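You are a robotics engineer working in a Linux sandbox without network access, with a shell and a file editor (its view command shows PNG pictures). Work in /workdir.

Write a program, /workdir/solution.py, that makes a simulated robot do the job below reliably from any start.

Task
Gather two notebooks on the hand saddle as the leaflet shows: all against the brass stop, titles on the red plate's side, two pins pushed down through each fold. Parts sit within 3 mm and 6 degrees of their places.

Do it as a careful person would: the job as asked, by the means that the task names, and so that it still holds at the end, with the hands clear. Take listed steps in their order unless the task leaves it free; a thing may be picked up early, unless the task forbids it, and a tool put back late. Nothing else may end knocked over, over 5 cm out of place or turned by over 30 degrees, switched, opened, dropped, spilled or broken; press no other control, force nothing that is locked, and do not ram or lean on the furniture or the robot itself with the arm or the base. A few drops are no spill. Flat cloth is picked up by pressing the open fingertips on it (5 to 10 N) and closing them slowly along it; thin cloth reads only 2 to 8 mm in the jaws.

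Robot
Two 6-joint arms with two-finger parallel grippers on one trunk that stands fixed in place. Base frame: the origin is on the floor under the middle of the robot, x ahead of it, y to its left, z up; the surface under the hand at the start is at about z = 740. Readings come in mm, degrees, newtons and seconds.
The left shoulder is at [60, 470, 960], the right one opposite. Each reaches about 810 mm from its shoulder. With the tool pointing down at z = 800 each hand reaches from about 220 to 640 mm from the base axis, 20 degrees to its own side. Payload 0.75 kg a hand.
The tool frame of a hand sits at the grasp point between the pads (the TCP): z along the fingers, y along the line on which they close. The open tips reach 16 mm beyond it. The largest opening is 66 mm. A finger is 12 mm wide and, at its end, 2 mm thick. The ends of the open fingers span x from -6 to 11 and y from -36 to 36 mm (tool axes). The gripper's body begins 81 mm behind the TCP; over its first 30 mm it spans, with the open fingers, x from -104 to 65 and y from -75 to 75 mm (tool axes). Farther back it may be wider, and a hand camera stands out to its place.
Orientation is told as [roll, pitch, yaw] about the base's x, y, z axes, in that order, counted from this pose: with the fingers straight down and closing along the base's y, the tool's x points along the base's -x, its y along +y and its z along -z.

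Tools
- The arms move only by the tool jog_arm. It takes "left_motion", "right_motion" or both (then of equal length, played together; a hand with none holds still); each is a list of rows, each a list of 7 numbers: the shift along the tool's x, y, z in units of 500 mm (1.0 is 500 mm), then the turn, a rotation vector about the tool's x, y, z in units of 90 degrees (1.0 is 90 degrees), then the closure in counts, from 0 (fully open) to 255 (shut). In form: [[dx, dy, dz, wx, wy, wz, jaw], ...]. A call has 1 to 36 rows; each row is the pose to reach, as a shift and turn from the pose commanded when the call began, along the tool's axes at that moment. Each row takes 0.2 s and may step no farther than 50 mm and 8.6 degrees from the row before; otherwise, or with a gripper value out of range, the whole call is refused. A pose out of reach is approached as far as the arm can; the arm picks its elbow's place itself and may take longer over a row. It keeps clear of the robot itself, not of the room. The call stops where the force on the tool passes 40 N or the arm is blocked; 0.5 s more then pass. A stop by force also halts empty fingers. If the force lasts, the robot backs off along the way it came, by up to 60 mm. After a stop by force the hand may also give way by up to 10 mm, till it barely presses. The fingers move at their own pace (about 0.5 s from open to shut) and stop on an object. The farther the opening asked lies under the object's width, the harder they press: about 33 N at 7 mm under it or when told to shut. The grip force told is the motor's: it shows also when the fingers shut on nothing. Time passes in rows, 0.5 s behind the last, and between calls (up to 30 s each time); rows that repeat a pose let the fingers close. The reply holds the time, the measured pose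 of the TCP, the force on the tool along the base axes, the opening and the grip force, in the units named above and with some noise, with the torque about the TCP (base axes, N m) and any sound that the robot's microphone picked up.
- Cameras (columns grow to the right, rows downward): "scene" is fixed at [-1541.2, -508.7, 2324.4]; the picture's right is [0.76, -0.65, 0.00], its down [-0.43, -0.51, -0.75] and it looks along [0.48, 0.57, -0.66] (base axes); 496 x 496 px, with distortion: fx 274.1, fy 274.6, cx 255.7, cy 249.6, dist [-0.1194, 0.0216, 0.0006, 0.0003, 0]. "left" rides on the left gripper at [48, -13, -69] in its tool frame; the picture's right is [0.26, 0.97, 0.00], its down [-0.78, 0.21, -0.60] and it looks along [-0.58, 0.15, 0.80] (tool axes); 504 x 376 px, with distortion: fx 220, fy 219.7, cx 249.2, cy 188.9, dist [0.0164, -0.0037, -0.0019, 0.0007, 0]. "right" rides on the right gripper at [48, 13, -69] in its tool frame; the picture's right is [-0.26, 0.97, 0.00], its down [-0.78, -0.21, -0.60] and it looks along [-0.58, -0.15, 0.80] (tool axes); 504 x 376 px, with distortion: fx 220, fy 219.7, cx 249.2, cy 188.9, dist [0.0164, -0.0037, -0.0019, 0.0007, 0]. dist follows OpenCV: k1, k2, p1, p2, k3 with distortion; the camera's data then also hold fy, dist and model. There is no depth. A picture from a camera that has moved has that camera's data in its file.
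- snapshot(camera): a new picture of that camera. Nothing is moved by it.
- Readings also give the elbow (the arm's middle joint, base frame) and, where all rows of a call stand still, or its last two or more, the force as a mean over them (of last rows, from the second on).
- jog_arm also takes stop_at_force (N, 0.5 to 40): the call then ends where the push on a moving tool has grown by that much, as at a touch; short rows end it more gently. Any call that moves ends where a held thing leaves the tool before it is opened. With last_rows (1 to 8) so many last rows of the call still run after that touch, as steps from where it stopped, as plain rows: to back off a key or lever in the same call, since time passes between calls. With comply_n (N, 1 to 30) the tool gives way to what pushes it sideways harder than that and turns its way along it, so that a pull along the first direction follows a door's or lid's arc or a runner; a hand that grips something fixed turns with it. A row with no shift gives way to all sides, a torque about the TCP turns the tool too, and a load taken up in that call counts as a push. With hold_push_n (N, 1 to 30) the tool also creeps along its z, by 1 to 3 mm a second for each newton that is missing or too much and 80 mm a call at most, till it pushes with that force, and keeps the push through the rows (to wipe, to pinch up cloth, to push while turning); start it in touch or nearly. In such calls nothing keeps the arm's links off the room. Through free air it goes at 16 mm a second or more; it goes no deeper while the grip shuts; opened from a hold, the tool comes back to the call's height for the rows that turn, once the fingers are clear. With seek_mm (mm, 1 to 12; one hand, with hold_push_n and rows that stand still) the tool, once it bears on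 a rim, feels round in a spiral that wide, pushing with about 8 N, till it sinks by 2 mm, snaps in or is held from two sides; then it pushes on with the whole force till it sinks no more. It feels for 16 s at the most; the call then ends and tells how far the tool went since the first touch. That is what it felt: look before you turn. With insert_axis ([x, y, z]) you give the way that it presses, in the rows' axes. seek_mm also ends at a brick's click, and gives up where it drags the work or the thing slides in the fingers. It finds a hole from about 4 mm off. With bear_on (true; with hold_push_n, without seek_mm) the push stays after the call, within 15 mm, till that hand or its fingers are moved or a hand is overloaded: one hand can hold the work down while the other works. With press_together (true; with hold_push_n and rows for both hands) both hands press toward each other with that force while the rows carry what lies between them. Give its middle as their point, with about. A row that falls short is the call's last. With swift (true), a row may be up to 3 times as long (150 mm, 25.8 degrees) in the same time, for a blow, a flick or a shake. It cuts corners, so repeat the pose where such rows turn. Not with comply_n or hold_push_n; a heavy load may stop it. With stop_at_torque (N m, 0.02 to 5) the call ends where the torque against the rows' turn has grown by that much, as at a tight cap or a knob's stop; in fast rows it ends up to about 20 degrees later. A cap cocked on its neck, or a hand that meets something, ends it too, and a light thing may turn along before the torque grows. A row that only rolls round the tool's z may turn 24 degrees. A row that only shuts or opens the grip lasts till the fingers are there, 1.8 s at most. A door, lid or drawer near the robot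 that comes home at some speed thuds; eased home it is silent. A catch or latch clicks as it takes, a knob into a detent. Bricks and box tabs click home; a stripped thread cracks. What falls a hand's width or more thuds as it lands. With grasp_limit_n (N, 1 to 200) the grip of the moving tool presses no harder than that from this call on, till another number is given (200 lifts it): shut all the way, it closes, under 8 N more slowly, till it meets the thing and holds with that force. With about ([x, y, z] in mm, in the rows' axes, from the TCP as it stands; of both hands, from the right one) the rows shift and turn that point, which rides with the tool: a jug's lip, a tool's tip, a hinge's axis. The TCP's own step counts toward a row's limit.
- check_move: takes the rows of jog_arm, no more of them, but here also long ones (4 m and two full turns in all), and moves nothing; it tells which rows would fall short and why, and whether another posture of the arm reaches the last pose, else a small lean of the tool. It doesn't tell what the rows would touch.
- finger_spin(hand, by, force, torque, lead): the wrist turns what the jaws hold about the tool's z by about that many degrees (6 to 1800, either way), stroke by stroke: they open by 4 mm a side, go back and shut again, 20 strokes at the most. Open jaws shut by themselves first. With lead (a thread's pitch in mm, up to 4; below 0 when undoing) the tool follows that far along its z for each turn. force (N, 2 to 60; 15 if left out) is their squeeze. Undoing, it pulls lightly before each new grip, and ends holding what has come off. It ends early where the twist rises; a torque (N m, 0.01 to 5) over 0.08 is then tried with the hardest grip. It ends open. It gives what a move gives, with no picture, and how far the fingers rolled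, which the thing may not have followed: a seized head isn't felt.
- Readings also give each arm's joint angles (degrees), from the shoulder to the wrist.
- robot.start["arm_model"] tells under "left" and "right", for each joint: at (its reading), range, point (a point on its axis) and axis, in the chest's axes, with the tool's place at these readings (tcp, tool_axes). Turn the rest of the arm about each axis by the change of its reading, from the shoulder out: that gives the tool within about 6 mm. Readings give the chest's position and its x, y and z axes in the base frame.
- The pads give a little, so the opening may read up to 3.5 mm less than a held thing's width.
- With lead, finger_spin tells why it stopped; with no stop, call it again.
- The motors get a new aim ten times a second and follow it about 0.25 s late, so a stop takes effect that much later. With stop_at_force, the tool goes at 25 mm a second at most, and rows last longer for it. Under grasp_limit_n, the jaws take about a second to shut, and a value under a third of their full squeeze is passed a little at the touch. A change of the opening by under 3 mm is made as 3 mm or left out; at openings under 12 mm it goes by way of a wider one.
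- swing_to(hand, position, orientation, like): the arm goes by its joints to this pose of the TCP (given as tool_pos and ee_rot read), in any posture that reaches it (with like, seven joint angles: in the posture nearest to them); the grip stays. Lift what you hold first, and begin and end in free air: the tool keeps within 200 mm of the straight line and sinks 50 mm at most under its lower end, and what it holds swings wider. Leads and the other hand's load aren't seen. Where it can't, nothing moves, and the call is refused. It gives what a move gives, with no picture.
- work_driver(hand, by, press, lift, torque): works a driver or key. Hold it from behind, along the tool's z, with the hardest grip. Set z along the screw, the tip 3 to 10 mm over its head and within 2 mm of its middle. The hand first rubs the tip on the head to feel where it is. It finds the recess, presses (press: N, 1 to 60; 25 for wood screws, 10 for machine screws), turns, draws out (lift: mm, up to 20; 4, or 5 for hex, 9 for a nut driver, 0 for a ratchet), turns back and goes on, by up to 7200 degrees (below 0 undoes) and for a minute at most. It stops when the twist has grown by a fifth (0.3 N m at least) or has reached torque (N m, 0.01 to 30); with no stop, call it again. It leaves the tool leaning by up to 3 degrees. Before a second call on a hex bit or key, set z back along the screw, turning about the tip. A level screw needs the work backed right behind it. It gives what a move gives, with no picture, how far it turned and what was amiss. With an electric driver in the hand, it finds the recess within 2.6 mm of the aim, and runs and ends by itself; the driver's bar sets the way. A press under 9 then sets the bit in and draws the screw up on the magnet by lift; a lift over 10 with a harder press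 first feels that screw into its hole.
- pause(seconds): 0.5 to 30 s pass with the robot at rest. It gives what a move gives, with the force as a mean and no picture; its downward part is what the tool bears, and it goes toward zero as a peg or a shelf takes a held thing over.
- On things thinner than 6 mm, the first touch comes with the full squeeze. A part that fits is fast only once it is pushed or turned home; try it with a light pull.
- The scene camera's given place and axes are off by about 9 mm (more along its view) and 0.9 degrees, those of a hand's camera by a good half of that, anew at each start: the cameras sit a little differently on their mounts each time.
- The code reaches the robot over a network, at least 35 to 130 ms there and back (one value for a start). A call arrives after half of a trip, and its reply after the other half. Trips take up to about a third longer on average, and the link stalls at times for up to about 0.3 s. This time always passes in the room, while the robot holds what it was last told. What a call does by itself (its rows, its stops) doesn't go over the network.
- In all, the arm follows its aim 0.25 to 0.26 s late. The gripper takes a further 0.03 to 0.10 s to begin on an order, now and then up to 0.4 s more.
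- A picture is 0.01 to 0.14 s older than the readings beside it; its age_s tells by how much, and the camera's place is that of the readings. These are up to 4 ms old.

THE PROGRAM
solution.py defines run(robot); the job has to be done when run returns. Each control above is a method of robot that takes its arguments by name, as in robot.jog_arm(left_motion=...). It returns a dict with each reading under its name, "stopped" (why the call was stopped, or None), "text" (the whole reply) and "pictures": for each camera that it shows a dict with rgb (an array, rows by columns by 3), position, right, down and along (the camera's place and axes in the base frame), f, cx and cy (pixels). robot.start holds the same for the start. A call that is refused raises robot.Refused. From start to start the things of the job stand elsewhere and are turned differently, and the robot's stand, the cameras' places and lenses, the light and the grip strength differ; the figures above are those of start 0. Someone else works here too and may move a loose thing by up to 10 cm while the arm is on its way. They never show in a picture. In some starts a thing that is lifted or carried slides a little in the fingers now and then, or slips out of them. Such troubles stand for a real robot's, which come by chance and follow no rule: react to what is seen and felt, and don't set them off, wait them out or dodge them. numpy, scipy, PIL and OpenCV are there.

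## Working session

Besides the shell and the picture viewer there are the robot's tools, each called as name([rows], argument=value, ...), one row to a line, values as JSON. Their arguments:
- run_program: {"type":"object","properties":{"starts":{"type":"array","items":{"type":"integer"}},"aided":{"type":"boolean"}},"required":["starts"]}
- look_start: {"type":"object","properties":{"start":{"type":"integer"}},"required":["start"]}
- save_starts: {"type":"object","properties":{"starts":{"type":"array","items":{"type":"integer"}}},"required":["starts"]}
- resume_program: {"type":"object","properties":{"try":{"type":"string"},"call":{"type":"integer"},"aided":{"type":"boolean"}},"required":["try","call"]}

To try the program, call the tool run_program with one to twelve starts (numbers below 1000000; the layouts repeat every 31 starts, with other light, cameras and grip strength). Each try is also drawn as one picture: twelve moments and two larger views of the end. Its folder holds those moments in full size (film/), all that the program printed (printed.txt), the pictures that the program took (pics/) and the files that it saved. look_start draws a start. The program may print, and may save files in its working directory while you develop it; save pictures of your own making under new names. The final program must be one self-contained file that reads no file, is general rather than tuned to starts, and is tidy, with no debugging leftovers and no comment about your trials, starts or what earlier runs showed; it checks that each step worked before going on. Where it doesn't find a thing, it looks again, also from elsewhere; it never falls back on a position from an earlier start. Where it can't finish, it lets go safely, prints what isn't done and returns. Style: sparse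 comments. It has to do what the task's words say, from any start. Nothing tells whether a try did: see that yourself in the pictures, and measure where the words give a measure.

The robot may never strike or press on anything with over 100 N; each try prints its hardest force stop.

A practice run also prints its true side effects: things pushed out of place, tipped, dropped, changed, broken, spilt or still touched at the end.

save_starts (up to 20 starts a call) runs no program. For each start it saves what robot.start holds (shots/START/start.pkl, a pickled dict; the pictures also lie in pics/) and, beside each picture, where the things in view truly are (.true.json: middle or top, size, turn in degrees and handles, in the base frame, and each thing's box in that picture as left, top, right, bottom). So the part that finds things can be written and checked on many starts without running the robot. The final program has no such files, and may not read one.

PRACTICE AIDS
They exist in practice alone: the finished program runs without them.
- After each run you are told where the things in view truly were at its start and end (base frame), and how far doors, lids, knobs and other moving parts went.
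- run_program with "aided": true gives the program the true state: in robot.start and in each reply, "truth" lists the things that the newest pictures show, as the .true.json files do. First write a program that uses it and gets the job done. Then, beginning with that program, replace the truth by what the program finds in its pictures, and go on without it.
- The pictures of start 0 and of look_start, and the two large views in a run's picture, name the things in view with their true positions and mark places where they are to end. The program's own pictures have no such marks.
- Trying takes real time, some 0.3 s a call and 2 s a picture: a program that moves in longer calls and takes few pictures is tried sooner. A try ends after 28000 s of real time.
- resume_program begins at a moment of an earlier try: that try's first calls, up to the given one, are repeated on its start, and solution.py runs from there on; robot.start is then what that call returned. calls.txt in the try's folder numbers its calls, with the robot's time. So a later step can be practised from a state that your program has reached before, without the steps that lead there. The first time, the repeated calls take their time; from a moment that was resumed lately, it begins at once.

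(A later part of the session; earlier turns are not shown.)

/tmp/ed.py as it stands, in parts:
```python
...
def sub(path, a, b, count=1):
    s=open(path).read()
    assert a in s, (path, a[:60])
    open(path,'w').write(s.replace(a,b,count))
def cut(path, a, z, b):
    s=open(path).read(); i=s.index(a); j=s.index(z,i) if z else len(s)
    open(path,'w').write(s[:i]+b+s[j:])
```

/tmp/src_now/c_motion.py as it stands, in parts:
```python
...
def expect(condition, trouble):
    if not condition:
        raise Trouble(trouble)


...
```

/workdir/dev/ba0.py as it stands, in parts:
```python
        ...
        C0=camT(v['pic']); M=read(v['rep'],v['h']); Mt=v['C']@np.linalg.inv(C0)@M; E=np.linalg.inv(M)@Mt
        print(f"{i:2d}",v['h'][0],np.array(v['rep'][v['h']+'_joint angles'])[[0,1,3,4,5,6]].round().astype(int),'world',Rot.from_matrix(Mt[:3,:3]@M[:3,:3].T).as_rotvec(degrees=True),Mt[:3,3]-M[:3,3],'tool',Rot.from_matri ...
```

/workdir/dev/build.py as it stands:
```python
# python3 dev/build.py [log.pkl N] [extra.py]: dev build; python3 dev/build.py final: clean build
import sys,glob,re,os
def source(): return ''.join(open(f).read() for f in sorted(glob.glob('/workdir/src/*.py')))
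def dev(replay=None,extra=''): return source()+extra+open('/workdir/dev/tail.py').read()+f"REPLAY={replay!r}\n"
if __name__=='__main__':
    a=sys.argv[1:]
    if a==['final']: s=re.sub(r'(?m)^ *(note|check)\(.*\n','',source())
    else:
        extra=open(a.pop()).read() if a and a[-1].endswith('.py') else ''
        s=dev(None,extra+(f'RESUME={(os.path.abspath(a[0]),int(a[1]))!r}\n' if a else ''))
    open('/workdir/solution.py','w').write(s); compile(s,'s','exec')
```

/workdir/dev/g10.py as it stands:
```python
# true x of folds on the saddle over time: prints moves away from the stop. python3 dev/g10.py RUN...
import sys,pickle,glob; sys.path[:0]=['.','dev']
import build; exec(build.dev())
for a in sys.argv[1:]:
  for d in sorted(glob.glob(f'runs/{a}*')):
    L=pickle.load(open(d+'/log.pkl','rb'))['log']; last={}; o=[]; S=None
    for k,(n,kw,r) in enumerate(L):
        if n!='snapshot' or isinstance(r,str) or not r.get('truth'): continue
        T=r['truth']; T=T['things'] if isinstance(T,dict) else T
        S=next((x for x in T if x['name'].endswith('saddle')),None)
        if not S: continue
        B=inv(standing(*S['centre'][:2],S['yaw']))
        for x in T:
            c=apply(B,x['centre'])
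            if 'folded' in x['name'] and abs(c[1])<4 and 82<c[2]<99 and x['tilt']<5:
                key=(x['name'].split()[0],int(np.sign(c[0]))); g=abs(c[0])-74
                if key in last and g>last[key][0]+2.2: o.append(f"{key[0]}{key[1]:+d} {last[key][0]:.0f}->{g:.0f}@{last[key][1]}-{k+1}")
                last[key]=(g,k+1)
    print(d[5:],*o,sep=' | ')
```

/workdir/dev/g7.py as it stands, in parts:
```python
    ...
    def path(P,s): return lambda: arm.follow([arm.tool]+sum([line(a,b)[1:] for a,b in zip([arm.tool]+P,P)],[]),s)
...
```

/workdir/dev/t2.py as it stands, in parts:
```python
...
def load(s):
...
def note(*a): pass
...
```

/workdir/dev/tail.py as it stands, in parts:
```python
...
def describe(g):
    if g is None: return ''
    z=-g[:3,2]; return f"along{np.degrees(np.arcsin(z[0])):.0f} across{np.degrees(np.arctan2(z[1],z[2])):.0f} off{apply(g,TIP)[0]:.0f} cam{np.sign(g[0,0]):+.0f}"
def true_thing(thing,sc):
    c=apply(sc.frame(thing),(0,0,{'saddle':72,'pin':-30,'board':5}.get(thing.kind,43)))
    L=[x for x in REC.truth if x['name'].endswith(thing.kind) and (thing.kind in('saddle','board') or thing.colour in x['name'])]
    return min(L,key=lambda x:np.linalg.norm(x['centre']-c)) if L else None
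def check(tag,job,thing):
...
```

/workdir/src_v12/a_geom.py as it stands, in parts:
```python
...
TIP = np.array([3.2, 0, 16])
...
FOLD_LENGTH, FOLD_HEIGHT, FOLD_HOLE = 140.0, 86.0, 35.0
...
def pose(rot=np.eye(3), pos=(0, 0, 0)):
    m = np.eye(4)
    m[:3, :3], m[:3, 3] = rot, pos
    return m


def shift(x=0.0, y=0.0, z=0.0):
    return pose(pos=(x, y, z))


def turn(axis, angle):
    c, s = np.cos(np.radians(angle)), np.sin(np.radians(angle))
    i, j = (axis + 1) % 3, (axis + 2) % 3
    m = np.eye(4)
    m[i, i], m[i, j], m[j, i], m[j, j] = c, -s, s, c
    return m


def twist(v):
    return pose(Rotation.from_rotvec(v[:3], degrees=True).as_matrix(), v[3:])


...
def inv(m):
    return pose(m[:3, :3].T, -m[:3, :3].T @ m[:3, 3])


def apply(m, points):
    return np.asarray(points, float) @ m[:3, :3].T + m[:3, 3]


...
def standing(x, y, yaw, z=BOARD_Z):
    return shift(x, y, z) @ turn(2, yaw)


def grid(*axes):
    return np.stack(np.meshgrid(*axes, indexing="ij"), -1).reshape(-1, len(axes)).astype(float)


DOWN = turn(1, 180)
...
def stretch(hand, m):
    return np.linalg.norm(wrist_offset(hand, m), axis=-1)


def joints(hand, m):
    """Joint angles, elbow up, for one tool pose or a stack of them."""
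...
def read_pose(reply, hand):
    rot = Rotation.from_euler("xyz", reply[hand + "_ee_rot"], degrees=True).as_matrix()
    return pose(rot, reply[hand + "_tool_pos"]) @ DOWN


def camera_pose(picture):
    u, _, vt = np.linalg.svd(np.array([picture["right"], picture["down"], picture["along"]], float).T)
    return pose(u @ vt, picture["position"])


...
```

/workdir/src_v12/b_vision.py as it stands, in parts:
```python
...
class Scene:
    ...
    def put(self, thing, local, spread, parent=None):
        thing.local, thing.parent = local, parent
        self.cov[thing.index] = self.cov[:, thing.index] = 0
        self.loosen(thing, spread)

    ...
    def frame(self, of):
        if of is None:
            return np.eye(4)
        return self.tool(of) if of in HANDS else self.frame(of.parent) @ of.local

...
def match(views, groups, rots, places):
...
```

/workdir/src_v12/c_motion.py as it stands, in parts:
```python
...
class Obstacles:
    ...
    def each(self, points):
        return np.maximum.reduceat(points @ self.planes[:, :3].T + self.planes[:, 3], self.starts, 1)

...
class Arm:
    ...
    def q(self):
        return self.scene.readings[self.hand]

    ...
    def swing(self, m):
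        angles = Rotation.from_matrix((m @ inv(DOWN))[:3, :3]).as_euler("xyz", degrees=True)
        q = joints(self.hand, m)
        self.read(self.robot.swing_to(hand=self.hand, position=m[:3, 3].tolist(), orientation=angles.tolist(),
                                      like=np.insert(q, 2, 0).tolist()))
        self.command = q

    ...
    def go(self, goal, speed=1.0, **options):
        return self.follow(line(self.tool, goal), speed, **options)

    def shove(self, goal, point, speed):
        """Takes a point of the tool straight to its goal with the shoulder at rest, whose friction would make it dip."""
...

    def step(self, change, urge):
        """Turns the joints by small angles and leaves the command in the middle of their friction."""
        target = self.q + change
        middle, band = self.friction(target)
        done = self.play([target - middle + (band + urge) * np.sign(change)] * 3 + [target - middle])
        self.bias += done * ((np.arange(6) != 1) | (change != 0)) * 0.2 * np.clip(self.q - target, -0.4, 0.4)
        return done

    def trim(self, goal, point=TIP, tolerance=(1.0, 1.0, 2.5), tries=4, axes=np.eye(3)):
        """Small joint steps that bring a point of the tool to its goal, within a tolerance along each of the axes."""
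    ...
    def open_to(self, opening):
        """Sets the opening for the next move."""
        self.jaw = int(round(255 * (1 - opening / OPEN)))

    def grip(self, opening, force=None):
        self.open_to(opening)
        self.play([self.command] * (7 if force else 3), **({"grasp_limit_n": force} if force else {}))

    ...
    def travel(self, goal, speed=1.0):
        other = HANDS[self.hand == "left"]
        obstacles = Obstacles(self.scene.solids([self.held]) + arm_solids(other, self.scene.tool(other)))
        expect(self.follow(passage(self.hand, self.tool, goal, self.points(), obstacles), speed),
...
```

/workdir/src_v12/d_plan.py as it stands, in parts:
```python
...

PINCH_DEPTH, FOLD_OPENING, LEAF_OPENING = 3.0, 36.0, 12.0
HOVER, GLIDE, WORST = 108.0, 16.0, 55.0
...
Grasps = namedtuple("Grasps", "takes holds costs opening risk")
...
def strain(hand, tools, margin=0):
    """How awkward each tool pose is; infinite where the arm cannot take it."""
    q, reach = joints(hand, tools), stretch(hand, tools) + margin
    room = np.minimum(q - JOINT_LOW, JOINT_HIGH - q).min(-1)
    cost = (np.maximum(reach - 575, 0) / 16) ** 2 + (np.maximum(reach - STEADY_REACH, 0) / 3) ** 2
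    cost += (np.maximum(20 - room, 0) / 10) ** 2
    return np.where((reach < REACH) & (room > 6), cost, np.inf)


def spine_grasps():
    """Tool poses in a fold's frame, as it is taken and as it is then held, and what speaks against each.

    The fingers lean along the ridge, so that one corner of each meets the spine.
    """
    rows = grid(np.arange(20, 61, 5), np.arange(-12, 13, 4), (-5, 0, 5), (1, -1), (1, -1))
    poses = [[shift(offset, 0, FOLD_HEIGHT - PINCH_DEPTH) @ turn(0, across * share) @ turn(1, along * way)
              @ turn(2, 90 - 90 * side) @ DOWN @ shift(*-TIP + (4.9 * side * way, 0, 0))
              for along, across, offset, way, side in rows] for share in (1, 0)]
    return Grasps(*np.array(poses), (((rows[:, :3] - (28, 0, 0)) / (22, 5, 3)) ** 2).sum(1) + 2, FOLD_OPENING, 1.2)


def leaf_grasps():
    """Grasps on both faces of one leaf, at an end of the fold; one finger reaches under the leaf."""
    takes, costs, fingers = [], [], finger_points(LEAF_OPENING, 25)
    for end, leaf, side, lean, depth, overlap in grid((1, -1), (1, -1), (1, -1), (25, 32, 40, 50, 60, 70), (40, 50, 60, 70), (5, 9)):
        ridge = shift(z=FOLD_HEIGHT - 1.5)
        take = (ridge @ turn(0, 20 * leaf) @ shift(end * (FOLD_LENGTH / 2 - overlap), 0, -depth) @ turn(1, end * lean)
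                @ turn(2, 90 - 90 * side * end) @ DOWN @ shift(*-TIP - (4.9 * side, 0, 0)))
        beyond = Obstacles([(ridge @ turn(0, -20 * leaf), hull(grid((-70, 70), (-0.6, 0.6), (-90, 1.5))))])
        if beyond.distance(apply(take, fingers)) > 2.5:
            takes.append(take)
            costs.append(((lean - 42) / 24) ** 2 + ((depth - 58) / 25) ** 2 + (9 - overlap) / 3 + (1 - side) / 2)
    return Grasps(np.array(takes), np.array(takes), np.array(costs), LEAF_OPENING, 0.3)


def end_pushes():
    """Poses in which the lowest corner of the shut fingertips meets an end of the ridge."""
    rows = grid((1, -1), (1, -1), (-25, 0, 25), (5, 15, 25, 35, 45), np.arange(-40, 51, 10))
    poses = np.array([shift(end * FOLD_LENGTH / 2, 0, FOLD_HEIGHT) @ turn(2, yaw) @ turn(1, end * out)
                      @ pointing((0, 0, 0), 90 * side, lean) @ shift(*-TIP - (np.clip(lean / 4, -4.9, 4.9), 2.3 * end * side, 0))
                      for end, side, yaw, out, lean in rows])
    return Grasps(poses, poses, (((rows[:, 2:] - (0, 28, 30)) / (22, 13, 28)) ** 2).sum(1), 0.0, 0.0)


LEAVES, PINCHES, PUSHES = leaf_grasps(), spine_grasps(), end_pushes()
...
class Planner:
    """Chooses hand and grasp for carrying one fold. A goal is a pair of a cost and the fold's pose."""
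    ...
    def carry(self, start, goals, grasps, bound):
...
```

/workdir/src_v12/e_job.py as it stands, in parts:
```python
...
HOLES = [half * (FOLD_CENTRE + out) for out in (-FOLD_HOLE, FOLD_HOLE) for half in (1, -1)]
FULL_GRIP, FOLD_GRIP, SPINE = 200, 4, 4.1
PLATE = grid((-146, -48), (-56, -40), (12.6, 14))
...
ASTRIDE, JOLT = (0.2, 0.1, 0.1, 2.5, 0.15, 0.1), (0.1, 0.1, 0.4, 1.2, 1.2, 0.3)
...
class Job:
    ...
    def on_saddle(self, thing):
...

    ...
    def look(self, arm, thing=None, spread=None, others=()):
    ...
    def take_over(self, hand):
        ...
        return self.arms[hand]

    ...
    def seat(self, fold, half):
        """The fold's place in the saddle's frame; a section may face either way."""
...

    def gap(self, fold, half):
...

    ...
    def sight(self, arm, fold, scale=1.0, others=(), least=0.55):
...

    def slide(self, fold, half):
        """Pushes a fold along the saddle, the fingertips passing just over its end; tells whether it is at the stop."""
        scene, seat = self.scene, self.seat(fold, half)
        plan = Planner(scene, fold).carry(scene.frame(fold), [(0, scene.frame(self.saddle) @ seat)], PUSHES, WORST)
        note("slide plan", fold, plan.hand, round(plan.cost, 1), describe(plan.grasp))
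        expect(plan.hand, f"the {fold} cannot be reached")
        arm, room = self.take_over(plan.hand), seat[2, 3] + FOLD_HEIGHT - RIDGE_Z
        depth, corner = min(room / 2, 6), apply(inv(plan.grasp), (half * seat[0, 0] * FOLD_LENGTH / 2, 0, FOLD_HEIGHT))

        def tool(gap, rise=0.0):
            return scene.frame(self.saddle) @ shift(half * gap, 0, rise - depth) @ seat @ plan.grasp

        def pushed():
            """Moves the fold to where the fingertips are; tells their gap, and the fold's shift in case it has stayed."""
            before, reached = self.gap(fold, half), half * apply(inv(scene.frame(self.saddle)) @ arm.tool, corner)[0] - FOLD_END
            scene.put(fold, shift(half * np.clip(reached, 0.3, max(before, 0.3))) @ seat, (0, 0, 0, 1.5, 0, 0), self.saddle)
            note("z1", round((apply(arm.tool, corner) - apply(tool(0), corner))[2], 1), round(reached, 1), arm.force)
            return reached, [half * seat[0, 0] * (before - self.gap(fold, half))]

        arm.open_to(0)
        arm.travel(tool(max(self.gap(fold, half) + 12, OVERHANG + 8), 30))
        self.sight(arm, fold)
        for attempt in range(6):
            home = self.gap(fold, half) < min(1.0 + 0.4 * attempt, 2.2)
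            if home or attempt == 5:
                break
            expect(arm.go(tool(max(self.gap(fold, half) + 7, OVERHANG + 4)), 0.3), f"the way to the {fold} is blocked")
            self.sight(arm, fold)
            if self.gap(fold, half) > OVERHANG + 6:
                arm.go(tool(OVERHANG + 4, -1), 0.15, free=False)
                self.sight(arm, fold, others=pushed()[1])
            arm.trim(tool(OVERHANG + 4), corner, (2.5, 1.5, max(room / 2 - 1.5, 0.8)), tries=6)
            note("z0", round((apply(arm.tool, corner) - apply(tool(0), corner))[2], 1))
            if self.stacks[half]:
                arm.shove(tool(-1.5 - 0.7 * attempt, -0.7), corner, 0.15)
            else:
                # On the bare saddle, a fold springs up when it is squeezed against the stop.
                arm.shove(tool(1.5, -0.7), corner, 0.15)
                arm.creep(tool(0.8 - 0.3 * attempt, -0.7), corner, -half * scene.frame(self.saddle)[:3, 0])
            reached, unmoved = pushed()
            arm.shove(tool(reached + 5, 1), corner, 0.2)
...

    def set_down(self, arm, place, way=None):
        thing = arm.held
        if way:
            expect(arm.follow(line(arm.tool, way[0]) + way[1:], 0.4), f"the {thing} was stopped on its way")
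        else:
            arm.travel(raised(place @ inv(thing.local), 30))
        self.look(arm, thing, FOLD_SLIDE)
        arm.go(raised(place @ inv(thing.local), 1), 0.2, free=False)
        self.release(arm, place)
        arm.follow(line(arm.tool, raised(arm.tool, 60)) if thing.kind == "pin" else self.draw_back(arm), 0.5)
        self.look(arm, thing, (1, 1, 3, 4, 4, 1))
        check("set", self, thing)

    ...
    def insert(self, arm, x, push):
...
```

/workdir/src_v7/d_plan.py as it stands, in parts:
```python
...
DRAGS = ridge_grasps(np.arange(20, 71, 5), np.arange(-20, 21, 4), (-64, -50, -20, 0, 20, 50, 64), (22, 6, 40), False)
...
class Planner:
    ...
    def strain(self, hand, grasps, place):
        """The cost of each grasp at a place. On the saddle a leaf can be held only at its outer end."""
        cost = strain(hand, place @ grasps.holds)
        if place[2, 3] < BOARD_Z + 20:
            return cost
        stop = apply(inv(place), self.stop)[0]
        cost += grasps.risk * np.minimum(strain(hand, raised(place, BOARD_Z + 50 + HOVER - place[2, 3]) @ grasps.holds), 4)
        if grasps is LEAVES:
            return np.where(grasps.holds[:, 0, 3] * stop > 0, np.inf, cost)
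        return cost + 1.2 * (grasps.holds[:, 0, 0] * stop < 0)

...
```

```bash
cd /workdir; cat > /tmp/tw.py <<'E'
import sys,pickle; sys.path[:0]=['.','dev']
import build; exec(build.dev())
run,a,b=sys.argv[1],int(sys.argv[2]),int(sys.argv[3]); col=sys.argv[4] if len(sys.argv)>4 else 'white'
L=pickle.load(open(f'runs/{run}/log.pkl','rb'))['log']; S=None
for k,(n,kw,r) in enumerate(L[:b]):
    if n!='snapshot' or not r.get('truth'): continue
    T=r['truth']; T=T['things'] if isinstance(T,dict) else T
    s=[x for x in T if x['name'].endswith('saddle')]
    if s: S=s[0]
    if k+1>=a and S:
        B=inv(standing(*S['centre'][:2],S['yaw']))
        print(k+1,kw['camera'][0],'S',S['centre'],S['yaw'],S.get('tilt'),*[f"{apply(B,x['centre'])}t{x['tilt']}" for x in T if col in x['name'] and np.linalg.norm(apply(B,x['centre'])[:2])<200])
E
export OMP_NUM_THREADS=1 OPENBLAS_NUM_THREADS=1; timeout 100 python3 /tmp/tw.py 047_start116 156 215;  timeout 100 python3 dev/g10.py 040 042 043 047 | tail -20
```

```text
158 r S [567.0, 68.0, 824.0] -86.0 0 [74.2 -0.2 84.0]t0
162 l S [567.0, 68.0, 824.0] -86.0 0 [74.2 -0.2 84.0]t0
164 l S [567.0, 68.0, 824.0] -86.0 0 [74.2 -0.2 84.0]t0
166 l S [567.0, 68.0, 824.0] -86.0 0 [74.2 -0.2 84.0]t0
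170 l S [567.0, 68.0, 824.0] -86.0 0 [75.2  0.8 84.0]t0
172 l S [567.0, 68.0, 824.0] -86.0 0 [-106.4   -2.6  189.0]t1 [75.2  0.8 84.0]t0
173 r S [567.0, 68.0, 824.0] -86.0 0 [-106.4   -2.6  188.0]t1 [75.2  0.8 84.0]t0
175 l S [567.0, 68.0, 824.0] -86.0 0 [-108.2    1.5  142.0]t1 [75.2  0.8 84.0]t0
177 l S [567.0, 68.0, 824.0] -86.0 0 [-108.3   -0.4  106.0]t1 [75.2  0.8 84.0]t0
181 l S [567.0, 68.0, 824.0] -86.0 0 [-102.2    0.1   84.0]t0 [74.2 -0.2 84.0]t0
183 l S [567.0, 68.0, 824.0] -86.0 0 [-97.3  -0.2  84.0]t0 [74.2 -0.2 84.0]t0
185 l S [567.0, 68.0, 824.0] -86.0 0 [-94.3  -0.4  84.0]t0 [74.2 -0.2 84.0]t0
187 l S [567.0, 68.0, 824.0] -86.0 0 [-89.2   0.2  84.0]t0 [74.2 -0.2 84.0]t0
192 l S [567.0, 68.0, 824.0] -86.0 0 [-76.2   0.3  84.0]t0 [74.2 -0.2 84.0]t0
194 l S [567.0, 68.0, 824.0] -86.0 0 [-76.2   0.3  84.0]t0 [74.2 -0.2 84.0]t0
198 l S [567.0, 68.0, 824.0] -86.0 0 [-76.2   0.3  84.0]t0 [74.2  0.8 84.0]t0
200 l S [567.0, 68.0, 824.0] -86.0 0 [-76.2   0.3  84.0]t0 [74.2  0.8 84.0]t0
204 l S [567.0, 68.0, 824.0] -86.0 0 [-77.2   0.4  84.0]t0 [176.0  -6.3  75.0]t34
206 l S [567.0, 68.0, 824.0] -86.0 0 [-77.2   0.4  84.0]t0 [176.0  -6.3  75.0]t34
210 l S [567.0, 68.0, 824.0] -86.0 0 [-77.2   0.4  84.0]t0 [175.9  -7.3  75.0]t34
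214 r S [567.0, 68.0, 824.0] -86.0 0 [-77.2   0.4  84.0]t0 [175.9  -7.3  75.0]t34
043_start100 | white+1 1->30@138-142
043_start101
043_start103
043_start104
043_start93
043_start95 | white+1 1->4@138-142
043_start96
043_start97 | white+1 0->3@116-123
043_start98 | white-1 1->7@156-163 | purple+1 1->3@879-881
043_start99
047_start105
047_start107
047_start109
047_start110
047_start111 | blue+1 -1->2@517-525
047_start112
047_start113
047_start115
047_start116 | white+1 4->42@79-142 | white+1 0->26@200-294
047_start94
```

```bash
cd /workdir; cat > /tmp/w3.py <<'E'
import sys,re,glob,numpy as np
R=[]
for a in sys.argv[1:]:
  for d in sorted(glob.glob(f'runs/{a}*')):
    z0=None
    for l in open(d+'/notes.txt'):
        m=re.match(r'\[(\d+)\] (\S+) (.*)',l)
        if not m: continue
        w=m[3].split()
        if m[2]=='slide': col=w[1]; desc=f"{w[3][0]} {w[5]} {w[6]}"
        if m[2]=='z0': z0=float(w[0])
        if m[2]=='z1' and z0 is not None:
            if col!='white': R.append((d[14:],desc,z0,float(w[0])-z0,float(w[1])))
            z0=None
print(np.percentile([r[2] for r in R],[5,25,50,75,95]),np.percentile([r[3] for r in R],[5,25,50,75,95]),np.percentile([r[4] for r in R],[5,25,50,75,95]))
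import itertools
for k,g in itertools.groupby(sorted(R,key=lambda r:r[:2]),lambda r:r[:2]): print(*k,[(r[2],round(r[2]+r[3],1),r[4]) for r in g])
E
python3 /tmp/w3.py 047
```

```text
[-3.5   -2.575 -1.95  -0.225  0.715] [-1.415  0.25   1.8    3.2    5.13 ] [-1.09 -0.5  -0.2   0.1   0.63]
105 l along-25 across-11 [(0.0, -0.3, 0.4), (-2.4, 0.6, -0.3), (-2.3, -0.1, -0.4), (0.4, 1.2, -1.0)]
105 r along-25 across11 [(-0.7, -0.8, 0.6), (-4.1, -0.5, 0.1)]
105 r along25 across-11 [(-2.3, -0.6, -0.3)]
109 l along-25 across-11 [(-1.4, 0.9, -0.2), (-2.8, -0.7, -0.4)]
109 l along25 across11 [(0.3, 0.0, -0.5)]
109 r along-25 across11 [(0.6, 2.4, -0.2)]
109 r along25 across-11 [(-3.3, 0.1, 0.4), (-2.3, 0.0, -0.1)]
110 l along-23 across-22 [(-2.1, 1.7, -0.7), (-3.3, 0.7, -0.1)]
110 l along23 across22 [(-1.4, 1.1, -0.5)]
110 r along-23 across22 [(-2.7, 0.2, -0.1)]
110 r along23 across-22 [(-1.7, 1.4, -0.0), (-2.6, -2.4, 0.6)]
111 l along21 across-32 [(-2.5, 2.5, 0.6), (-2.7, 1.4, 1.4), (-2.4, 3.5, 0.8)]
111 r along-26 across46 [(0.7, -1.1, 1.5), (-1.0, -0.6, 0.4), (0.8, -1.4, 0.6)]
111 r along26 across-46 [(-0.3, -0.6, 0.1)]
112 l along25 across11 [(-0.4, 1.0, 0.6), (0.3, -1.1, 0.1), (-2.3, 1.2, -0.4)]
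112 r along-25 across11 [(-2.3, 0.9, -0.2)]
112 r along25 across-11 [(-2.1, 0.5, -0.5)]
113 l along-25 across-11 [(-1.0, -0.5, -0.1), (0.6, 0.6, -0.2)]
113 l along25 across11 [(-4.7, 0.4, -0.5)]
113 r along-25 across11 [(-2.5, 1.4, -0.5)]
113 r along25 across-11 [(0.0, 0.8, -0.0), (-1.9, -0.2, -0.4)]
115 l along-25 across-11 [(-0.2, 0.7, -0.4), (-1.3, -1.7, -0.3), (-1.2, 0.1, -0.6), (-0.5, -1.0, -0.8)]
115 r along-25 across11 [(0.3, 0.1, 0.0), (-3.2, 1.3, -0.3)]
115 r along23 across-22 [(-0.1, 1.0, -0.4)]
116 l along-25 across-11 [(-2.0, 0.7, 0.4), (-2.6, 0.6, -0.1), (-2.7, -1.3, -0.4)]
116 r along23 across-22 [(1.0, 0.9, -0.1), (-3.5, 0.2, 0.1), (-1.4, -0.1, 0.5)]
94 l along21 across-32 [(1.5, 0.0, -0.6), (-2.6, 2.7, -3.2), (-0.5, 1.2, -0.9), (-2.0, -0.2, -1.6), (0.3, 0.2, -2.1)]
94 r along-23 across22 [(-3.1, -0.4, -0.7)]
94 r along23 across-22 [(-2.4, -0.2, -0.4), (-3.5, 2.5, -0.6)]
```

```bash
cd /workdir; cat > /tmp/x2.py <<'E'

def _true(job,fold):
    t,s=true_thing(fold,job.scene),true_thing(job.saddle,job.scene)
    if not(t and s): return '?'
    return f"{apply(inv(standing(*s['centre'][:2],s['yaw'])),t['centre'])} t{t['tilt']} S{s['centre'][:2]}"
def slide(self,fold,half):
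    scene=self.scene; S=lambda:scene.frame(self.saddle)
    near=-np.sign(S()[0,1]); arm=self.take_over('left' if half*S()[1,0]>0 else 'right'); first=True
    for roll,along,force,dx in TESTS:
        off=6*(np.tan(np.radians(20+roll))-max(np.tan(np.radians(20-roll)),0))/2
        def tool(out): 
            F=S()@shift(*self.on_saddle(fold)[:3,3])
            return F@shift(half*10,0,84.5)@turn(0,-near*roll)@shift(0,near*off,out-6)@turn(1,half*along)@turn(2,90+90*half)@DOWN@shift(*-TIP-(4.9*(along>0),0,0))
        arm.open_to(30)
        if first: arm.travel(tool(35)); first=False
        else: arm.go(tool(30),.5)
        self.look(arm,fold,np.array(ASTRIDE)*2); a=_true(self,fold)
        arm.go(tool(0),.3); arm.trim(tool(0),TIP,(1.5,1.5,2.5)); arm.grip(0,force); o0=arm.opening; p0=apply(inv(S())@arm.tool,TIP); f0=arm.force
        arm.go(pose(pos=S()[:3,0]*half*dx)@arm.tool,.15,free=False); p1=apply(inv(S())@arm.tool,TIP); o1=arm.opening; note(f0,arm.force,arm.q)
        arm.grip(30); arm.go(arm.tool@shift(z=-35),.4)
        scene.put(fold,shift(half*max(self.gap(fold,half)+(p1-p0)[0]*half,0))@self.seat(fold,half),(0,0,0,6,0,0),self.saddle)
        self.look(arm,fold,np.array(ASTRIDE)*2); check('x',self,fold)
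        print(roll,along,force,dx,'o',o0,o1,'tip',p1-p0,'|',a,'->',_true(self,fold))
    raise EndOfLog
Job.slide=slide
TESTS=[(0,20,15,-25),(0,20,15,20),(0,20,6,-26),(0,20,6,20),(0,20,200,-26),(20,20,15,20),(20,20,15,-26),(35,20,15,20),(35,20,15,-26),(45,20,15,20),(45,20,15,-26)]
E
python3 dev/build.py runs/047_start113/log.pkl 61 /tmp/x2.py
```

```text
(no output)
```

resume_program(try="runs/047_start113", call=61, aided=true)

```text
start 113: the program ran to its end; ended at 265 s after 95 calls; force stops 0; side effects: none; picture: runs/050_start113/film.png
truly, at the start (base frame, mm): gathering saddle middle [501.0, 8.0, 824.0], turned -92.0 degrees; white folded section middle [350.0, 334.0, 795.0], turned -92.0 degrees; white folded section middle [570.0, -374.0, 795.0], turned -16.0 degrees; yellow folded section middle [330.0, -135.0, 795.0], turned -92.0 degrees; yellow folded section middle [569.0, 374.0, 795.0], turned -68.0 degrees; blue folded section middle [454.0, 300.0, 795.0], turned -92.0 degrees; blue folded section middle [302.0, -370.0, 795.0], turned 105.0 degrees; teal folded cover middle [320.0, 153.0, 795.0], turned -80.0 degrees; purple folded cover middle [429.0, -279.0, 795.0], turned -92.0 degrees; red register pin middle [317.0, 40.0, 782.0], turned -92.0 degrees; red register pin middle [314.0, -10.0, 782.0], turned -92.0 degrees; red register pin middle [371.0, 37.0, 782.0], turned -92.0 degrees; red register pin middle [369.0, -13.0, 782.0], turned -92.0 degrees; gathering board middle [441.0, 10.0, 757.0], turned -92.0 degrees
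truly, at the end (base frame, mm): gathering saddle middle [502.0, 8.0, 824.0], turned -92.0 degrees; white folded section middle [350.0, 335.0, 795.0], turned -92.0 degrees; white folded section middle [499.0, -66.0, 836.0], turned -92.0 degrees; yellow folded section middle [331.0, -135.0, 795.0], turned -92.0 degrees; yellow folded section middle [569.0, 375.0, 795.0], turned -68.0 degrees; blue folded section middle [454.0, 300.0, 795.0], turned -92.0 degrees; blue folded section middle [303.0, -370.0, 795.0], turned 105.0 degrees; teal folded cover middle [321.0, 153.0, 795.0], turned -80.0 degrees; purple folded cover middle [430.0, -279.0, 795.0], turned -92.0 degrees; red register pin middle [317.0, 40.0, 782.0], turned -92.0 degrees; red register pin middle [315.0, -10.0, 782.0], turned -92.0 degrees; red register pin middle [372.0, 37.0, 782.0], turned -92.0 degrees; red register pin middle [370.0, -13.0, 782.0], turned -92.0 degrees; gathering board middle [442.0, 11.0, 757.0], turned -92.0 degrees; gathering leaflet middle [783.0, 143.0, 873.0], turned -92.0 degrees; address label middle [519.0, 705.0, 816.0], turned -90.0 degrees
0 20 15 -25 o 6.6 5.0 tip [-16.9   0.9   2.8] | [90.0  0.1 84.0] t0 S[501.0, 8.0] -> [74.1 -0.4 84.0] t0 S[501.0, 8.0]
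0 20 15 20 o 5.6 5.0 tip [17.7  0.6  2.4] | [74.1 -0.4 84.0] t0 S[501.0, 8.0] -> [91.0  0.2 84.0] t0 S[501.0, 8.0]
0 20 6 -26 o 5.0 5.0 tip [-22.0   0.2   0.8] | [91.0  0.2 84.0] t0 S[501.0, 8.0] -> [74.1 -0.4 84.0] t0 S[501.0, 8.0]
0 20 6 20 o 5.6 5.6 tip [17.7  0.3  0.8] | [74.1 -0.4 84.0] t0 S[501.0, 8.0] -> [92.0  0.2 84.0] t0 S[501.0, 8.0]
0 20 200 -26 o 5.6 3.3 tip [-18.4   0.4   2.9] | [92.0  0.2 84.0] t0 S[501.0, 8.0] -> [74.1 -1.4 84.0] t0 S[502.0, 8.0]
20 20 15 20 o 7.9 2.6 tip [14.8  0.2  7.2] | [74.1 -1.4 84.0] t0 S[502.0, 8.0] -> [87.1 -1.0 84.0] t0 S[502.0, 8.0]
20 20 15 -26 o 7.6 5.0 tip [-21.0   0.3   3.5] | [87.1 -1.0 84.0] t0 S[502.0, 8.0] -> [74.1 -0.4 84.0] t0 S[502.0, 8.0]
35 20 15 20 o 11.2 0.0 tip [14.2 -4.5  2.6] | [74.1 -0.4 84.0] t0 S[502.0, 8.0] -> [74.1 -0.4 84.0] t0 S[502.0, 8.0]
35 20 15 -26 o 8.9 2.6 tip [-24.6   0.3   5.1] | [74.1 -0.4 84.0] t0 S[502.0, 8.0] -> [74.1 -0.4 84.0] t0 S[502.0, 8.0]
45 20 15 20 o 0.0 0.0 tip [19.3  0.3  2.3] | [74.1 -0.4 84.0] t0 S[502.0, 8.0] -> [74.1 -0.4 84.0] t0 S[502.0, 8.0]
45 20 15 -26 o 0.0 0.0 tip [-25.0  -0.2  -1.4] | [74.1 -0.4 84.0] t0 S[502.0, 8.0] -> [74.1 -0.4 84.0] t0 S[502.0, 8.0]
GOOD 1 bad white[-321 -163   43]a0 yellow[ 149 -166   43]a0 yellow[-369   54   43]a24 blue[-290  -58   43]a0
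```

```bash
cd /workdir; grep -n "def track" -A62 src/b_vision.py; grep -n "PUSHES\|OVERHANG\|FOLD_END\|RIDGE_Z\|shove\|creep" src/*.py dev/tail.py | grep -v "^src/e_job.py:3[4-8]"
```

```text
370:    def track(self, view, thing, spread, others=()):
371-        """Fits one thing that may have shifted by spread or more; a fold also at other offsets along its ridge."""
372-        before, start, results = self.state(), thing.local, []
373-
374-        def attempt(scale, along=0.0):
375-            self.restore(before)
376-            thing.local = thing.local @ shift(along)
377-            self.loosen(thing, scale * np.array(spread) + (0, 0, 0, 3 * bool(along), 0, 0))
378-            self.fit(view, [thing])
379-            ends = self.end_contrast(view, thing) if thing.kind in FOLDS else 1
380-            merit = thing.support + 0.8 * ends - 0.04 * scale - 0.08 * bool(along)
381-            thing.support = min(thing.support, ends + 0.2)
382-            results.append((merit, self.state()))
383-            return thing.support > 0.85 and ends > 0.9
384-
385-        if not attempt(1) and not attempt(3) and thing.kind in FOLDS:
386-            self.restore(results[0][1])
387-            fitted = (inv(start) @ thing.local)[0, 3]
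388-            self.aim(view)
389-            others = [fitted + self.overshoot(view, thing), *others]
390-        for along in others:
391-            if abs(along) > 3:
392-                attempt(1, along)
393-        self.restore(max(results, key=lambda result: result[0])[1])
394-        self.aim(view)
395-        note("OVERSHOOT", (inv(start) @ thing.local)[0, 3]) if np.argmax([r[0] for r in results]) > 1 else 0
396-
397-    def end_contrast(self, view, fold):
398-        """How far the two sides of a fold's fitted ends differ; those of a printed line do not."""
399-        marks = self.outline(view, [fold])
400-        ends = np.abs(marks.tangents @ self.frame(fold)[:3, 0]) < 0.5
401-        if not ends.any():
402-            return 0.85
403-        points = marks.points[ends]
404-        sides = view.profile(view.image, view.project(points), view.normals(points, marks.tangents[ends]), np.array([-4.5, 4.5]))
405-        return (ramp(np.linalg.norm(sides[:, 0] - sides[:, 1], axis=1), 8, 30).sum() + 3.4) / (ends.sum() + 4)
406-
407-    def overshoot(self, view, fold):
408-        """How far along the ridge a fold's colour ends from its fitted ends."""
409-        frame, offsets, merit = self.frame(fold), np.arange(-66, 67, 2.0), 0
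410-        eye = apply(inv(frame), view.camera[:3, 3])
411-        for end in (-1, 1):
412-            rim = leaf_points([end * FOLD_LENGTH / 2], np.arange(4, 84, 6))
413-            rim = rim[np.sign(rim[:, 1]) * eye[1] + (eye[2] - FOLD_HEIGHT) * SLOPE > 8]
414-            points = apply(frame, rim + offsets[:, None, None] * (1, 0, 0))
415-            seen = self.visible(view, points.reshape(-1, 3), [fold]).reshape(points.shape[:2])
416-            shown = np.where(seen, view.at(view.colour(fold.colour), view.project(points)), np.nan)
417-            merit += end * np.nansum([np.roll(shown, k, 0) - np.roll(shown, -k, 0) for k in (1, 2, 3)], (0, 2))[3:-3]
418-        return offsets[3 + merit.argmax()] * (merit.max() > 3)
419-
420-    def state(self):
421-        return dict(self.errors), self.cov.copy(), [dict(vars(thing)) for thing in self.things]
422-
423-    def restore(self, state):
424-        self.errors, self.cov = dict(state[0]), state[1].copy()
425-        for thing, values in zip(self.things, state[2]):
426-            vars(thing).update(values)
427-
428-    def fit(self, view, things):
429-        arms = {hand: self.tool_jacobian(hand) for hand in HANDS}
430-        x, cov = np.zeros(len(self.cov)), self.cov
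431-        for thing in things:
432-            thing.support, thing.samples = 0.0, 0
src/a_geom.py:29:RIDGE_Z, STOP_HALF = 122.4, 4.0
src/a_geom.py:249:                    prism(mirrored([(40.7, 12.6), (1.3, RIDGE_Z)]), -154.8, 154.8),
src/b_vision.py:542:        rim = np.r_[grid(np.linspace(-150, 150, 9), [0], [RIDGE_Z]), grid(np.linspace(-150, 150, 7), (-55, 55), [5]),
src/b_vision.py:544:        return [(np.c_[g[:, 0], g[:, 1] * g[:, 2] * SLOPE, RIDGE_Z - g[:, 2]], colour, 0.6),
src/c_motion.py:246:    def shove(self, goal, point, speed):
src/c_motion.py:258:    def creep(self, goal, point, way):
src/d_plan.py:58:LEAVES, PINCHES, PUSHES = leaf_grasps(), spine_grasps(), end_pushes()
src/d_plan.py:108:        if grasps is PUSHES:  # the wrist unbends in a push
src/e_job.py:8:FOLD_END = STOP_HALF + FOLD_LENGTH
src/e_job.py:9:OVERHANG = 154.8 - FOLD_END
```

```bash
cd /workdir; python3 - <<'E'
import sys; sys.path.insert(0,'dev')
from ed import *
cut('src/c_motion.py','    def shove(self','    def step(self','')
cut('src/d_plan.py','def spine_grasps():','def leaf_grasps','''def spine_poses(rows, depth, share=1):
    """Tool poses in a fold's frame. The fingers lean along the ridge, so that one corner of each meets the spine."""
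    return np.array([shift(offset, 0, FOLD_HEIGHT - depth) @ turn(0, across * share) @ turn(1, along * way)
                     @ turn(2, 90 - 90 * side) @ DOWN @ shift(*-TIP + (4.9 * side * way, 0, 0))
                     for along, across, offset, way, side in rows])


def spine_grasps():
    """Poses in which a fold is taken by the middle of its spine and then held, and what speaks against each."""
    rows = grid(np.arange(20, 61, 5), np.arange(-12, 13, 4), (-5, 0, 5), (1, -1), (1, -1))
    costs = (((rows[:, :3] - (28, 0, 0)) / (22, 5, 3)) ** 2).sum(1) + 2
    return Grasps(spine_poses(rows, PINCH_DEPTH), spine_poses(rows, PINCH_DEPTH, 0), costs, FOLD_OPENING, 1.2)


def ridge_grasps():
    """Grasps for drawing a fold along the saddle, which bears it; they may lie deeper and off its middle."""
    rows = grid(np.arange(12, 61, 8), np.arange(-24, 25, 6), np.arange(-54, 55, 18), (1, -1), (1, -1))
    poses = spine_poses(rows, DRAG_DEPTH)
    return Grasps(poses, poses, (((rows[:, :3] - (20, 0, 0)) / (25, 9, 45)) ** 2).sum(1), FOLD_OPENING, 0.0)


''')
cut('src/d_plan.py','def end_pushes():','LEAVES, PINCHES, PUSHES','')
sub('src/d_plan.py','LEAVES, PINCHES, PUSHES = leaf_grasps(), spine_grasps(), end_pushes()','LEAVES, PINCHES, DRAGS = leaf_grasps(), spine_grasps(), ridge_grasps()')
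sub('src/d_plan.py','PINCH_DEPTH, FOLD_OPENING, LEAF_OPENING = 3.0, 36.0, 12.0','PINCH_DEPTH, DRAG_DEPTH, FOLD_OPENING, LEAF_OPENING = 3.0, 9.0, 36.0, 12.0')
sub('src/d_plan.py','''        if grasps is PUSHES:  # the wrist unbends in a push
            cost += (np.maximum(42 - joints(hand, place @ grasps.holds)[:, 4], 0) / 6) ** 2
        if grasps is not PINCHES:
''','''        if grasps is LEAVES:
''')
sub('src/d_plan.py','''    cost += (np.maximum(20 - room, 0) / 10) ** 2
''','''    cost += (np.maximum(20 - room, 0) / 10) ** 2 + (np.maximum(32 - q[..., 4], 0) / 12) ** 2
''')
cut('src/e_job.py','FOLD_END = STOP','HOLES =','')
cut('src/e_job.py','    def slide(self','    def set_down','''    def slide(self, fold, half):
        """Takes a fold on the saddle lightly by its ridge and draws it up to the stop; tells whether it is there."""
        scene, seat = self.scene, self.seat(fold, half)
        plan = Planner(scene, fold).carry(scene.frame(fold), [(0, scene.frame(self.saddle) @ seat)], DRAGS, WORST)
        note("slide plan", fold, plan.hand, round(plan.cost, 1), describe(plan.grasp))
        expect(plan.hand, f"the {fold} cannot be reached")
        arm = self.take_over(plan.hand)

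        def tool(height=0.0):
            return scene.frame(self.saddle) @ shift(half * self.gap(fold, half), 0, height) @ seat @ plan.grasp

        arm.open_to(DRAGS.opening)
        arm.travel(tool(45))
        self.sight(arm, fold)
        for attempt in range(6):
            gap = self.gap(fold, half)
            if gap < min(0.8 + 0.5 * attempt, 2.2) or attempt == 5:
                return gap < 2.2
            expect(arm.go(tool(), 0.3), f"the way to the {fold} is blocked")
            self.sight(arm, fold)
            arm.trim(tool(), tolerance=(1.5, 1.5, 2.5))
            arm.grip(0, DRAG_GRIP + 1.5 * attempt)
            note("drag", arm.opening, apply(inv(scene.frame(fold)) @ arm.tool, TIP))
            gap = max(self.gap(fold, half), 0)
            arm.go(shift(*-half * (gap + 6) * scene.frame(self.saddle)[:3, 0]) @ arm.tool, 0.15, free=False)
            note("drag", arm.opening, apply(inv(scene.frame(fold)) @ arm.tool, TIP), round(gap, 1), arm.force, arm.q)
            arm.grip(DRAGS.opening)
            scene.put(fold, shift(half * 0.3) @ seat, (0, 0, 0, 1.5, 0, 0), self.saddle)
            arm.go(tool(45), 0.4)
            self.sight(arm, fold, others=half * seat[0, 0] * np.arange(gap, 0, -8))
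            note("pushed", f"gap {self.gap(fold, half):.1f}")

''')
sub('src/e_job.py','FULL_GRIP, FOLD_GRIP, SPINE = 200, 4, 4.1','FULL_GRIP, FOLD_GRIP, DRAG_GRIP, SPINE = 200, 4, 6, 4.1')
E
python3 dev/build.py; dev/n.sh 047_start112 301 356 200
```

```text
[301] plan teal cover -1 left 3.5 False LEAF along-40 across-20 off-65 cam+1 [0.1 0.1 -139.1 -240.3 120.3 -0.8]
[303] pick teal sup1.00/23 S0.79/110 est[90.8 125.7 35.5] rpy[-0.4 0.6 -18.8] true[96.8 122.5 43] y-18 t0
[303] facing 0.9
[305] pick teal sup1.00/20 S0.72/72 est[90.2 124.7 35.6] rpy[-0.5 0.2 -19.1] true[96.8 122.5 43] y-18 t0
[305] facing 0.9
[307] pick teal sup1.00/12 S0.66/56 est[91.5 125.2 35.6] rpy[-0.5 0.3 -18.5] true[96.8 122.5 43] y-18 t0
[307] facing 0.9
[309] leaf 0.2
[312] held teal sup0.70/64 S0.72/60 est[88 128.5 84.5] rpy[-1.4 1.2 -19] true[98.2 128.5 94] y-19 t1 hand[60.3 20.7 31.8] F[1.8 -0.7 -4.6] o0.2
[312] passage 6.5 965 96
[313] ASTRAY [32.8 49.1 42.5 31.5 124.9 17.1] [72.9 50.6 67.2 -55.8 44.2 -124.9]
[314] TROUBLE the left arm was stopped on its way
[321] set teal sup0.93/14 S0.82/84 est[92.2 124.1 35.6] rpy[-0.4 0.3 -20.1] true[101.9 124.2 43] y-19 t0
[342] survey [2.5, 2.4, 2.5] [1.3, 1.5, 1.6, 1.4, 1.3, 1.6, 1.4, 1.4, 1.4, 1.5, 1.5, 1.5, 1.5]
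[342] plan teal cover -1 left 3.2 False LEAF along-40 across-20 off-65 cam+1 [0.2 0.1 -139.3 -240.5 120.4 -1.2]
[344] pick teal sup0.91/57 S0.78/111 est[100.5 125.3 42.1] rpy[-0.1 0.3 -18.4] true[101.9 124.2 43] y-19 t0
[344] facing 2.4
[346] pick teal sup0.97/60 S0.64/84 est[100.3 124.8 43] rpy[-0.8 0.8 -18.5] true[101.9 124.2 43] y-19 t0
[346] facing 2.4
[348] pick teal sup0.92/64 S0.60/65 est[99.6 125.3 43.5] rpy[-0.3 0.5 -18.4] true[101.9 124.2 43] y-19 t0
[348] facing 2.4
[350] leaf 0.2
[353] held teal sup0.95/59 S0.77/75 est[100.4 125.4 92.2] rpy[-0.7 0.2 -18.4] true[103 125.1 92] y-19 t0 hand[57 19.8 40.8] F[-0.4 -0.9 -4.7] o0.2
[353] passage 6.5 966 96
[354] ASTRAY [32.3 48.8 41.5 31.2 125.4 16] [72.6 51.5 63.9 -50.6 46.3 -131]
[355] TROUBLE the left arm was stopped on its way
```

```bash
cd /workdir; cat > /tmp/q6.py <<'E'
import sys,pickle; sys.path[:0]=['.','dev']
import build; exec(build.dev())
run,h,a,b=sys.argv[1],sys.argv[2],int(sys.argv[3]),int(sys.argv[4])
L=pickle.load(open(f'runs/{run}/log.pkl','rb'))['log']; cmd=None
for k,(n,kw,r) in enumerate(L[:b]):
    if n=='snapshot' or isinstance(r,str): continue
    if n=='swing_to':
        if kw['hand']!=h: continue
        cmd=pose(Rotation.from_euler('xyz',kw['orientation'],degrees=True).as_matrix(),kw['position'])@DOWN; P=[cmd]
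    elif h+'_motion' in kw:
        P=[cmd@twist(np.r_[np.array(x[3:6])*90,np.array(x[:3])*500]) for x in kw[h+'_motion']]; cmd=P[-1]
    else: continue
    if k+1>=a:
        for m in P[::3]+P[-1:]: print('   ',joints(h,m),round(stretch(h,m)),m[:3,3])
        print(k+1,n,r[h+'_joint angles'],r[h+'_tool_pos'],r['stopped'],r['text'][-300:].replace('\n',' ') if 'short' in r['text'] or 'reach' in r['text'] else '')
E
OMP_NUM_THREADS=1 timeout 100 python3 /tmp/q6.py 047_start112 left 313 314; grep -h ASTRAY runs/04[0-7]*/notes.txt | head -20;  python3 -c "
import pickle
s=pickle.load(open('/workdir/runs/047_start112/log.pkl','rb'))['start']
print([j['range'] for j in s['arm_model']['left']['joints']] if 'joints' in s['arm_model']['left'] else s['arm_model']['left'])"
```

```text
    [ 16.2  15.8 121.6  68.8  48.6  28.3] 346 [397.0 226.3 877.7]
    [ 16.2   6.1 117.9  58.0  54.6  44.4] 362 [393.5 229.2 948.0]
    [ 16.9   9.0 108.6  51.7  66.0  45.5] 400 [392.8 219.4 970.4]
    [18.8 18.0 95.3 46.8 79.9 38.7] 450 [396.0 203.9 971.1]
    [22.2 27.6 79.6 42.0 94.1 32.6] 501 [399.1 187.5 971.8]
    [ 26.6  38.4  60.9  37.5 109.2  26.7] 550 [402.0 170.0 972.6]
    [ 31.7  50.5  38.5  33.7 125.8  20.6] 589 [399.6 154.2 973.2]
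    [ 37.2  41.3  52.8  22.9 126.3   2.3] 566 [351.3 170.1 985.2]
    [ 42.9  35.6  63.4  11.1 125.9 -15.3] 544 [316.2 189.1 983.9]
    [ 48.7  34.0  66.3  -0.9 125.9 -31.8] 537 [304.7 195.2 983.5]
    [ 54.4  37.2  63.3 -13.0 125.4 -48.5] 544 [311.9 181.5 973.5]
    [ 59.7  42.8  53.0 -25.0 125.0 -66.3] 566 [330.1 145.0 973.1]
    [ 62.9  49.1  41.3 -32.9 125.6 -79.7] 585 [342.5 110.8 973.7]
313 jog_arm [32.8, 49.2, 0.0, 42.2, 31.5, 125.1, 17.1] [389.7, 155.7, 966.8] None right_joint angles: [15.7, -18.6, 0.0, 105.8, -6.5, 98.6, -59.6] right_elbow: [22.3, -480.9, 1263.0] left joints allow a turn about the tool's z of: [190.0, -150.0] chest position: [0.3, -0.1, 960.0] chest axes: [[1.0, 0.0, 0.0], [0.0, 1.0, 0.0], [0.0, 0.0, 1.0]] stops so far: 1, the hardest at 40 N
    [ 32.8  47.8  41.9  31.5 125.2  17.1] 584 [390.5 155.8 979.1]
    [ 32.8  47.8  41.9  31.5 125.2  17.1] 584 [390.5 155.8 979.1]
314 swing_to [32.8, 49.2, 0.0, 42.2, 31.5, 125.1, 17.1] [389.8, 155.9, 966.8] None 
[57] ASTRAY [  36.1   21.5  108.6  173.3    2.3 -127.9] [36.5 21.1 96.7 -3.1 24.6 49.7]
[60] ASTRAY [  36.0   21.6  108.6  161.6    2.1 -116.3] [34.6 22.9 99.7  0.2 19.6 44.9]
[63] ASTRAY [ 15.1 -15.5 105.9   4.8  93.3 -60.7] [ 15.4 -19.1 105.2  -7.5  99.4 -55.7]
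[284] ASTRAY [  36.2   21.1  107.6  -88.4    0.1 -177.7] [36.4 20.7 96.0 -3.1 25.4 50.0]
[288] ASTRAY [10.3 10.4 85.4 27.1 91.2  4.8] [ 16.2 -19.4 105.9  -7.8  98.6 -55.2]
[449] ASTRAY [ 30.5  18.1 111.2  42.9   1.4  42.6] [ 27.9  17.7 100.0  17.7  25.1  21.3]
[514] ASTRAY [ 36.0  19.8 108.3   8.5   0.3  99.3] [36.8 20.2 95.8 -3.6 25.7 50.4]
[1028] ASTRAY [  44.4   25.9   93.0  144.7    4.0 -143.9] [ 15.9 -19.2 106.1  -5.3  99.1 -58.2]
[134] ASTRAY [ 27.2  23.7 105.4 -74.8   2.0 -17.6] [23.9 23.5 92.4 18.3 27.1 19.5]
[455] ASTRAY [ 27.3  22.8 105.4 -70.9   2.3 -12.8] [24.0 22.8 92.0 17.1 28.2 21.1]
[515] ASTRAY [ 35.6  30.0  94.9 -70.0   0.1 158.3] [35.0 31.0 78.3 -1.3 32.7 37.9]
[368] ASTRAY [  32.8   25.0  103.1  172.7    0.6 -132.6] [31.1 24.6 90.1  4.4 27.2 36.4]
[372] ASTRAY [ 31.9  25.0 101.1  -5.3   4.9  -4.9] [31.3 26.4 92.5  4.4 23.3 36.3]
[510] ASTRAY [ 32.8  26.7 100.1  39.9   2.0   0.2] [  33.6   25.5  100.9 -166.0    3.5 -153.9]
[513] ASTRAY [ 31.6  26.0 100.3  43.6   0.9  76.8] [30.0 26.7 86.1  8.0 31.2 31.8]
[516] ASTRAY [ 31.5  26.0 100.3  51.8   1.7  68.4] [30.4 28.9 88.2 10.2 26.8 29.1]
[620] ASTRAY [  32.6   24.4  104.3  172.2    1.7 -132.3] [31.2 24.0 90.1  4.1 27.7 36.6]
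[623] ASTRAY [  32.7   24.3  104.3  172.2    1.6 -132.0] [31.2 25.9 92.4  4.6 23.6 36.0]
[627] ASTRAY [ 16.6 -15.2 105.6   4.8  91.8 -62.2] [ 16.6 -18.9 105.6  -9.7  98.7 -55.8]
[161] ASTRAY [ 33.2  18.7 111.6  28.3   0.7  79.7] [ 32.4  18.3 100.6   4.2  22.7  31.9]
{'at': [50.55, 8.98, 0.0, 81.37, 0.0, 90.56, 50.38], 'range': [[-175.0, 175.0], [-104.0, 70.0], [0.0, 0.0], [2.0, 178.0], [-175.0, 175.0], [-105.0, 126.0], [-175.0, 175.0]], 'point': [[60.0, 470.0, -48.0], [60.0, 470.0, 0.0], [60.0, 470.0, 0.0], [127.1, 388.4, 287.0], [254.2, 234.0, 285.8], [317.7, 156.8, 285.2], [316.7, 158.1, 180.4]], 'axis': [[0.0, 0.0, -1.0], [0.7722, 0.6354, 0.0], [0.0, 0.0, 0.0], [0.7722, 0.6354, 0.0], [-0.6354, 0.7722, 0.0062], [0.7722, 0.6354, 0.0001], [0.0101, -0.0124, 0.9999]], 'slides': [False, False, False, False, False, False, False], 'tcp': [315.8, 159.2, 85.4], 'tool_axes': [[-1.0, 0.0022, 0.0093], [0.0023, 0.9999, 0.0123], [-0.0093, 0.0124, -0.9999]]}
```

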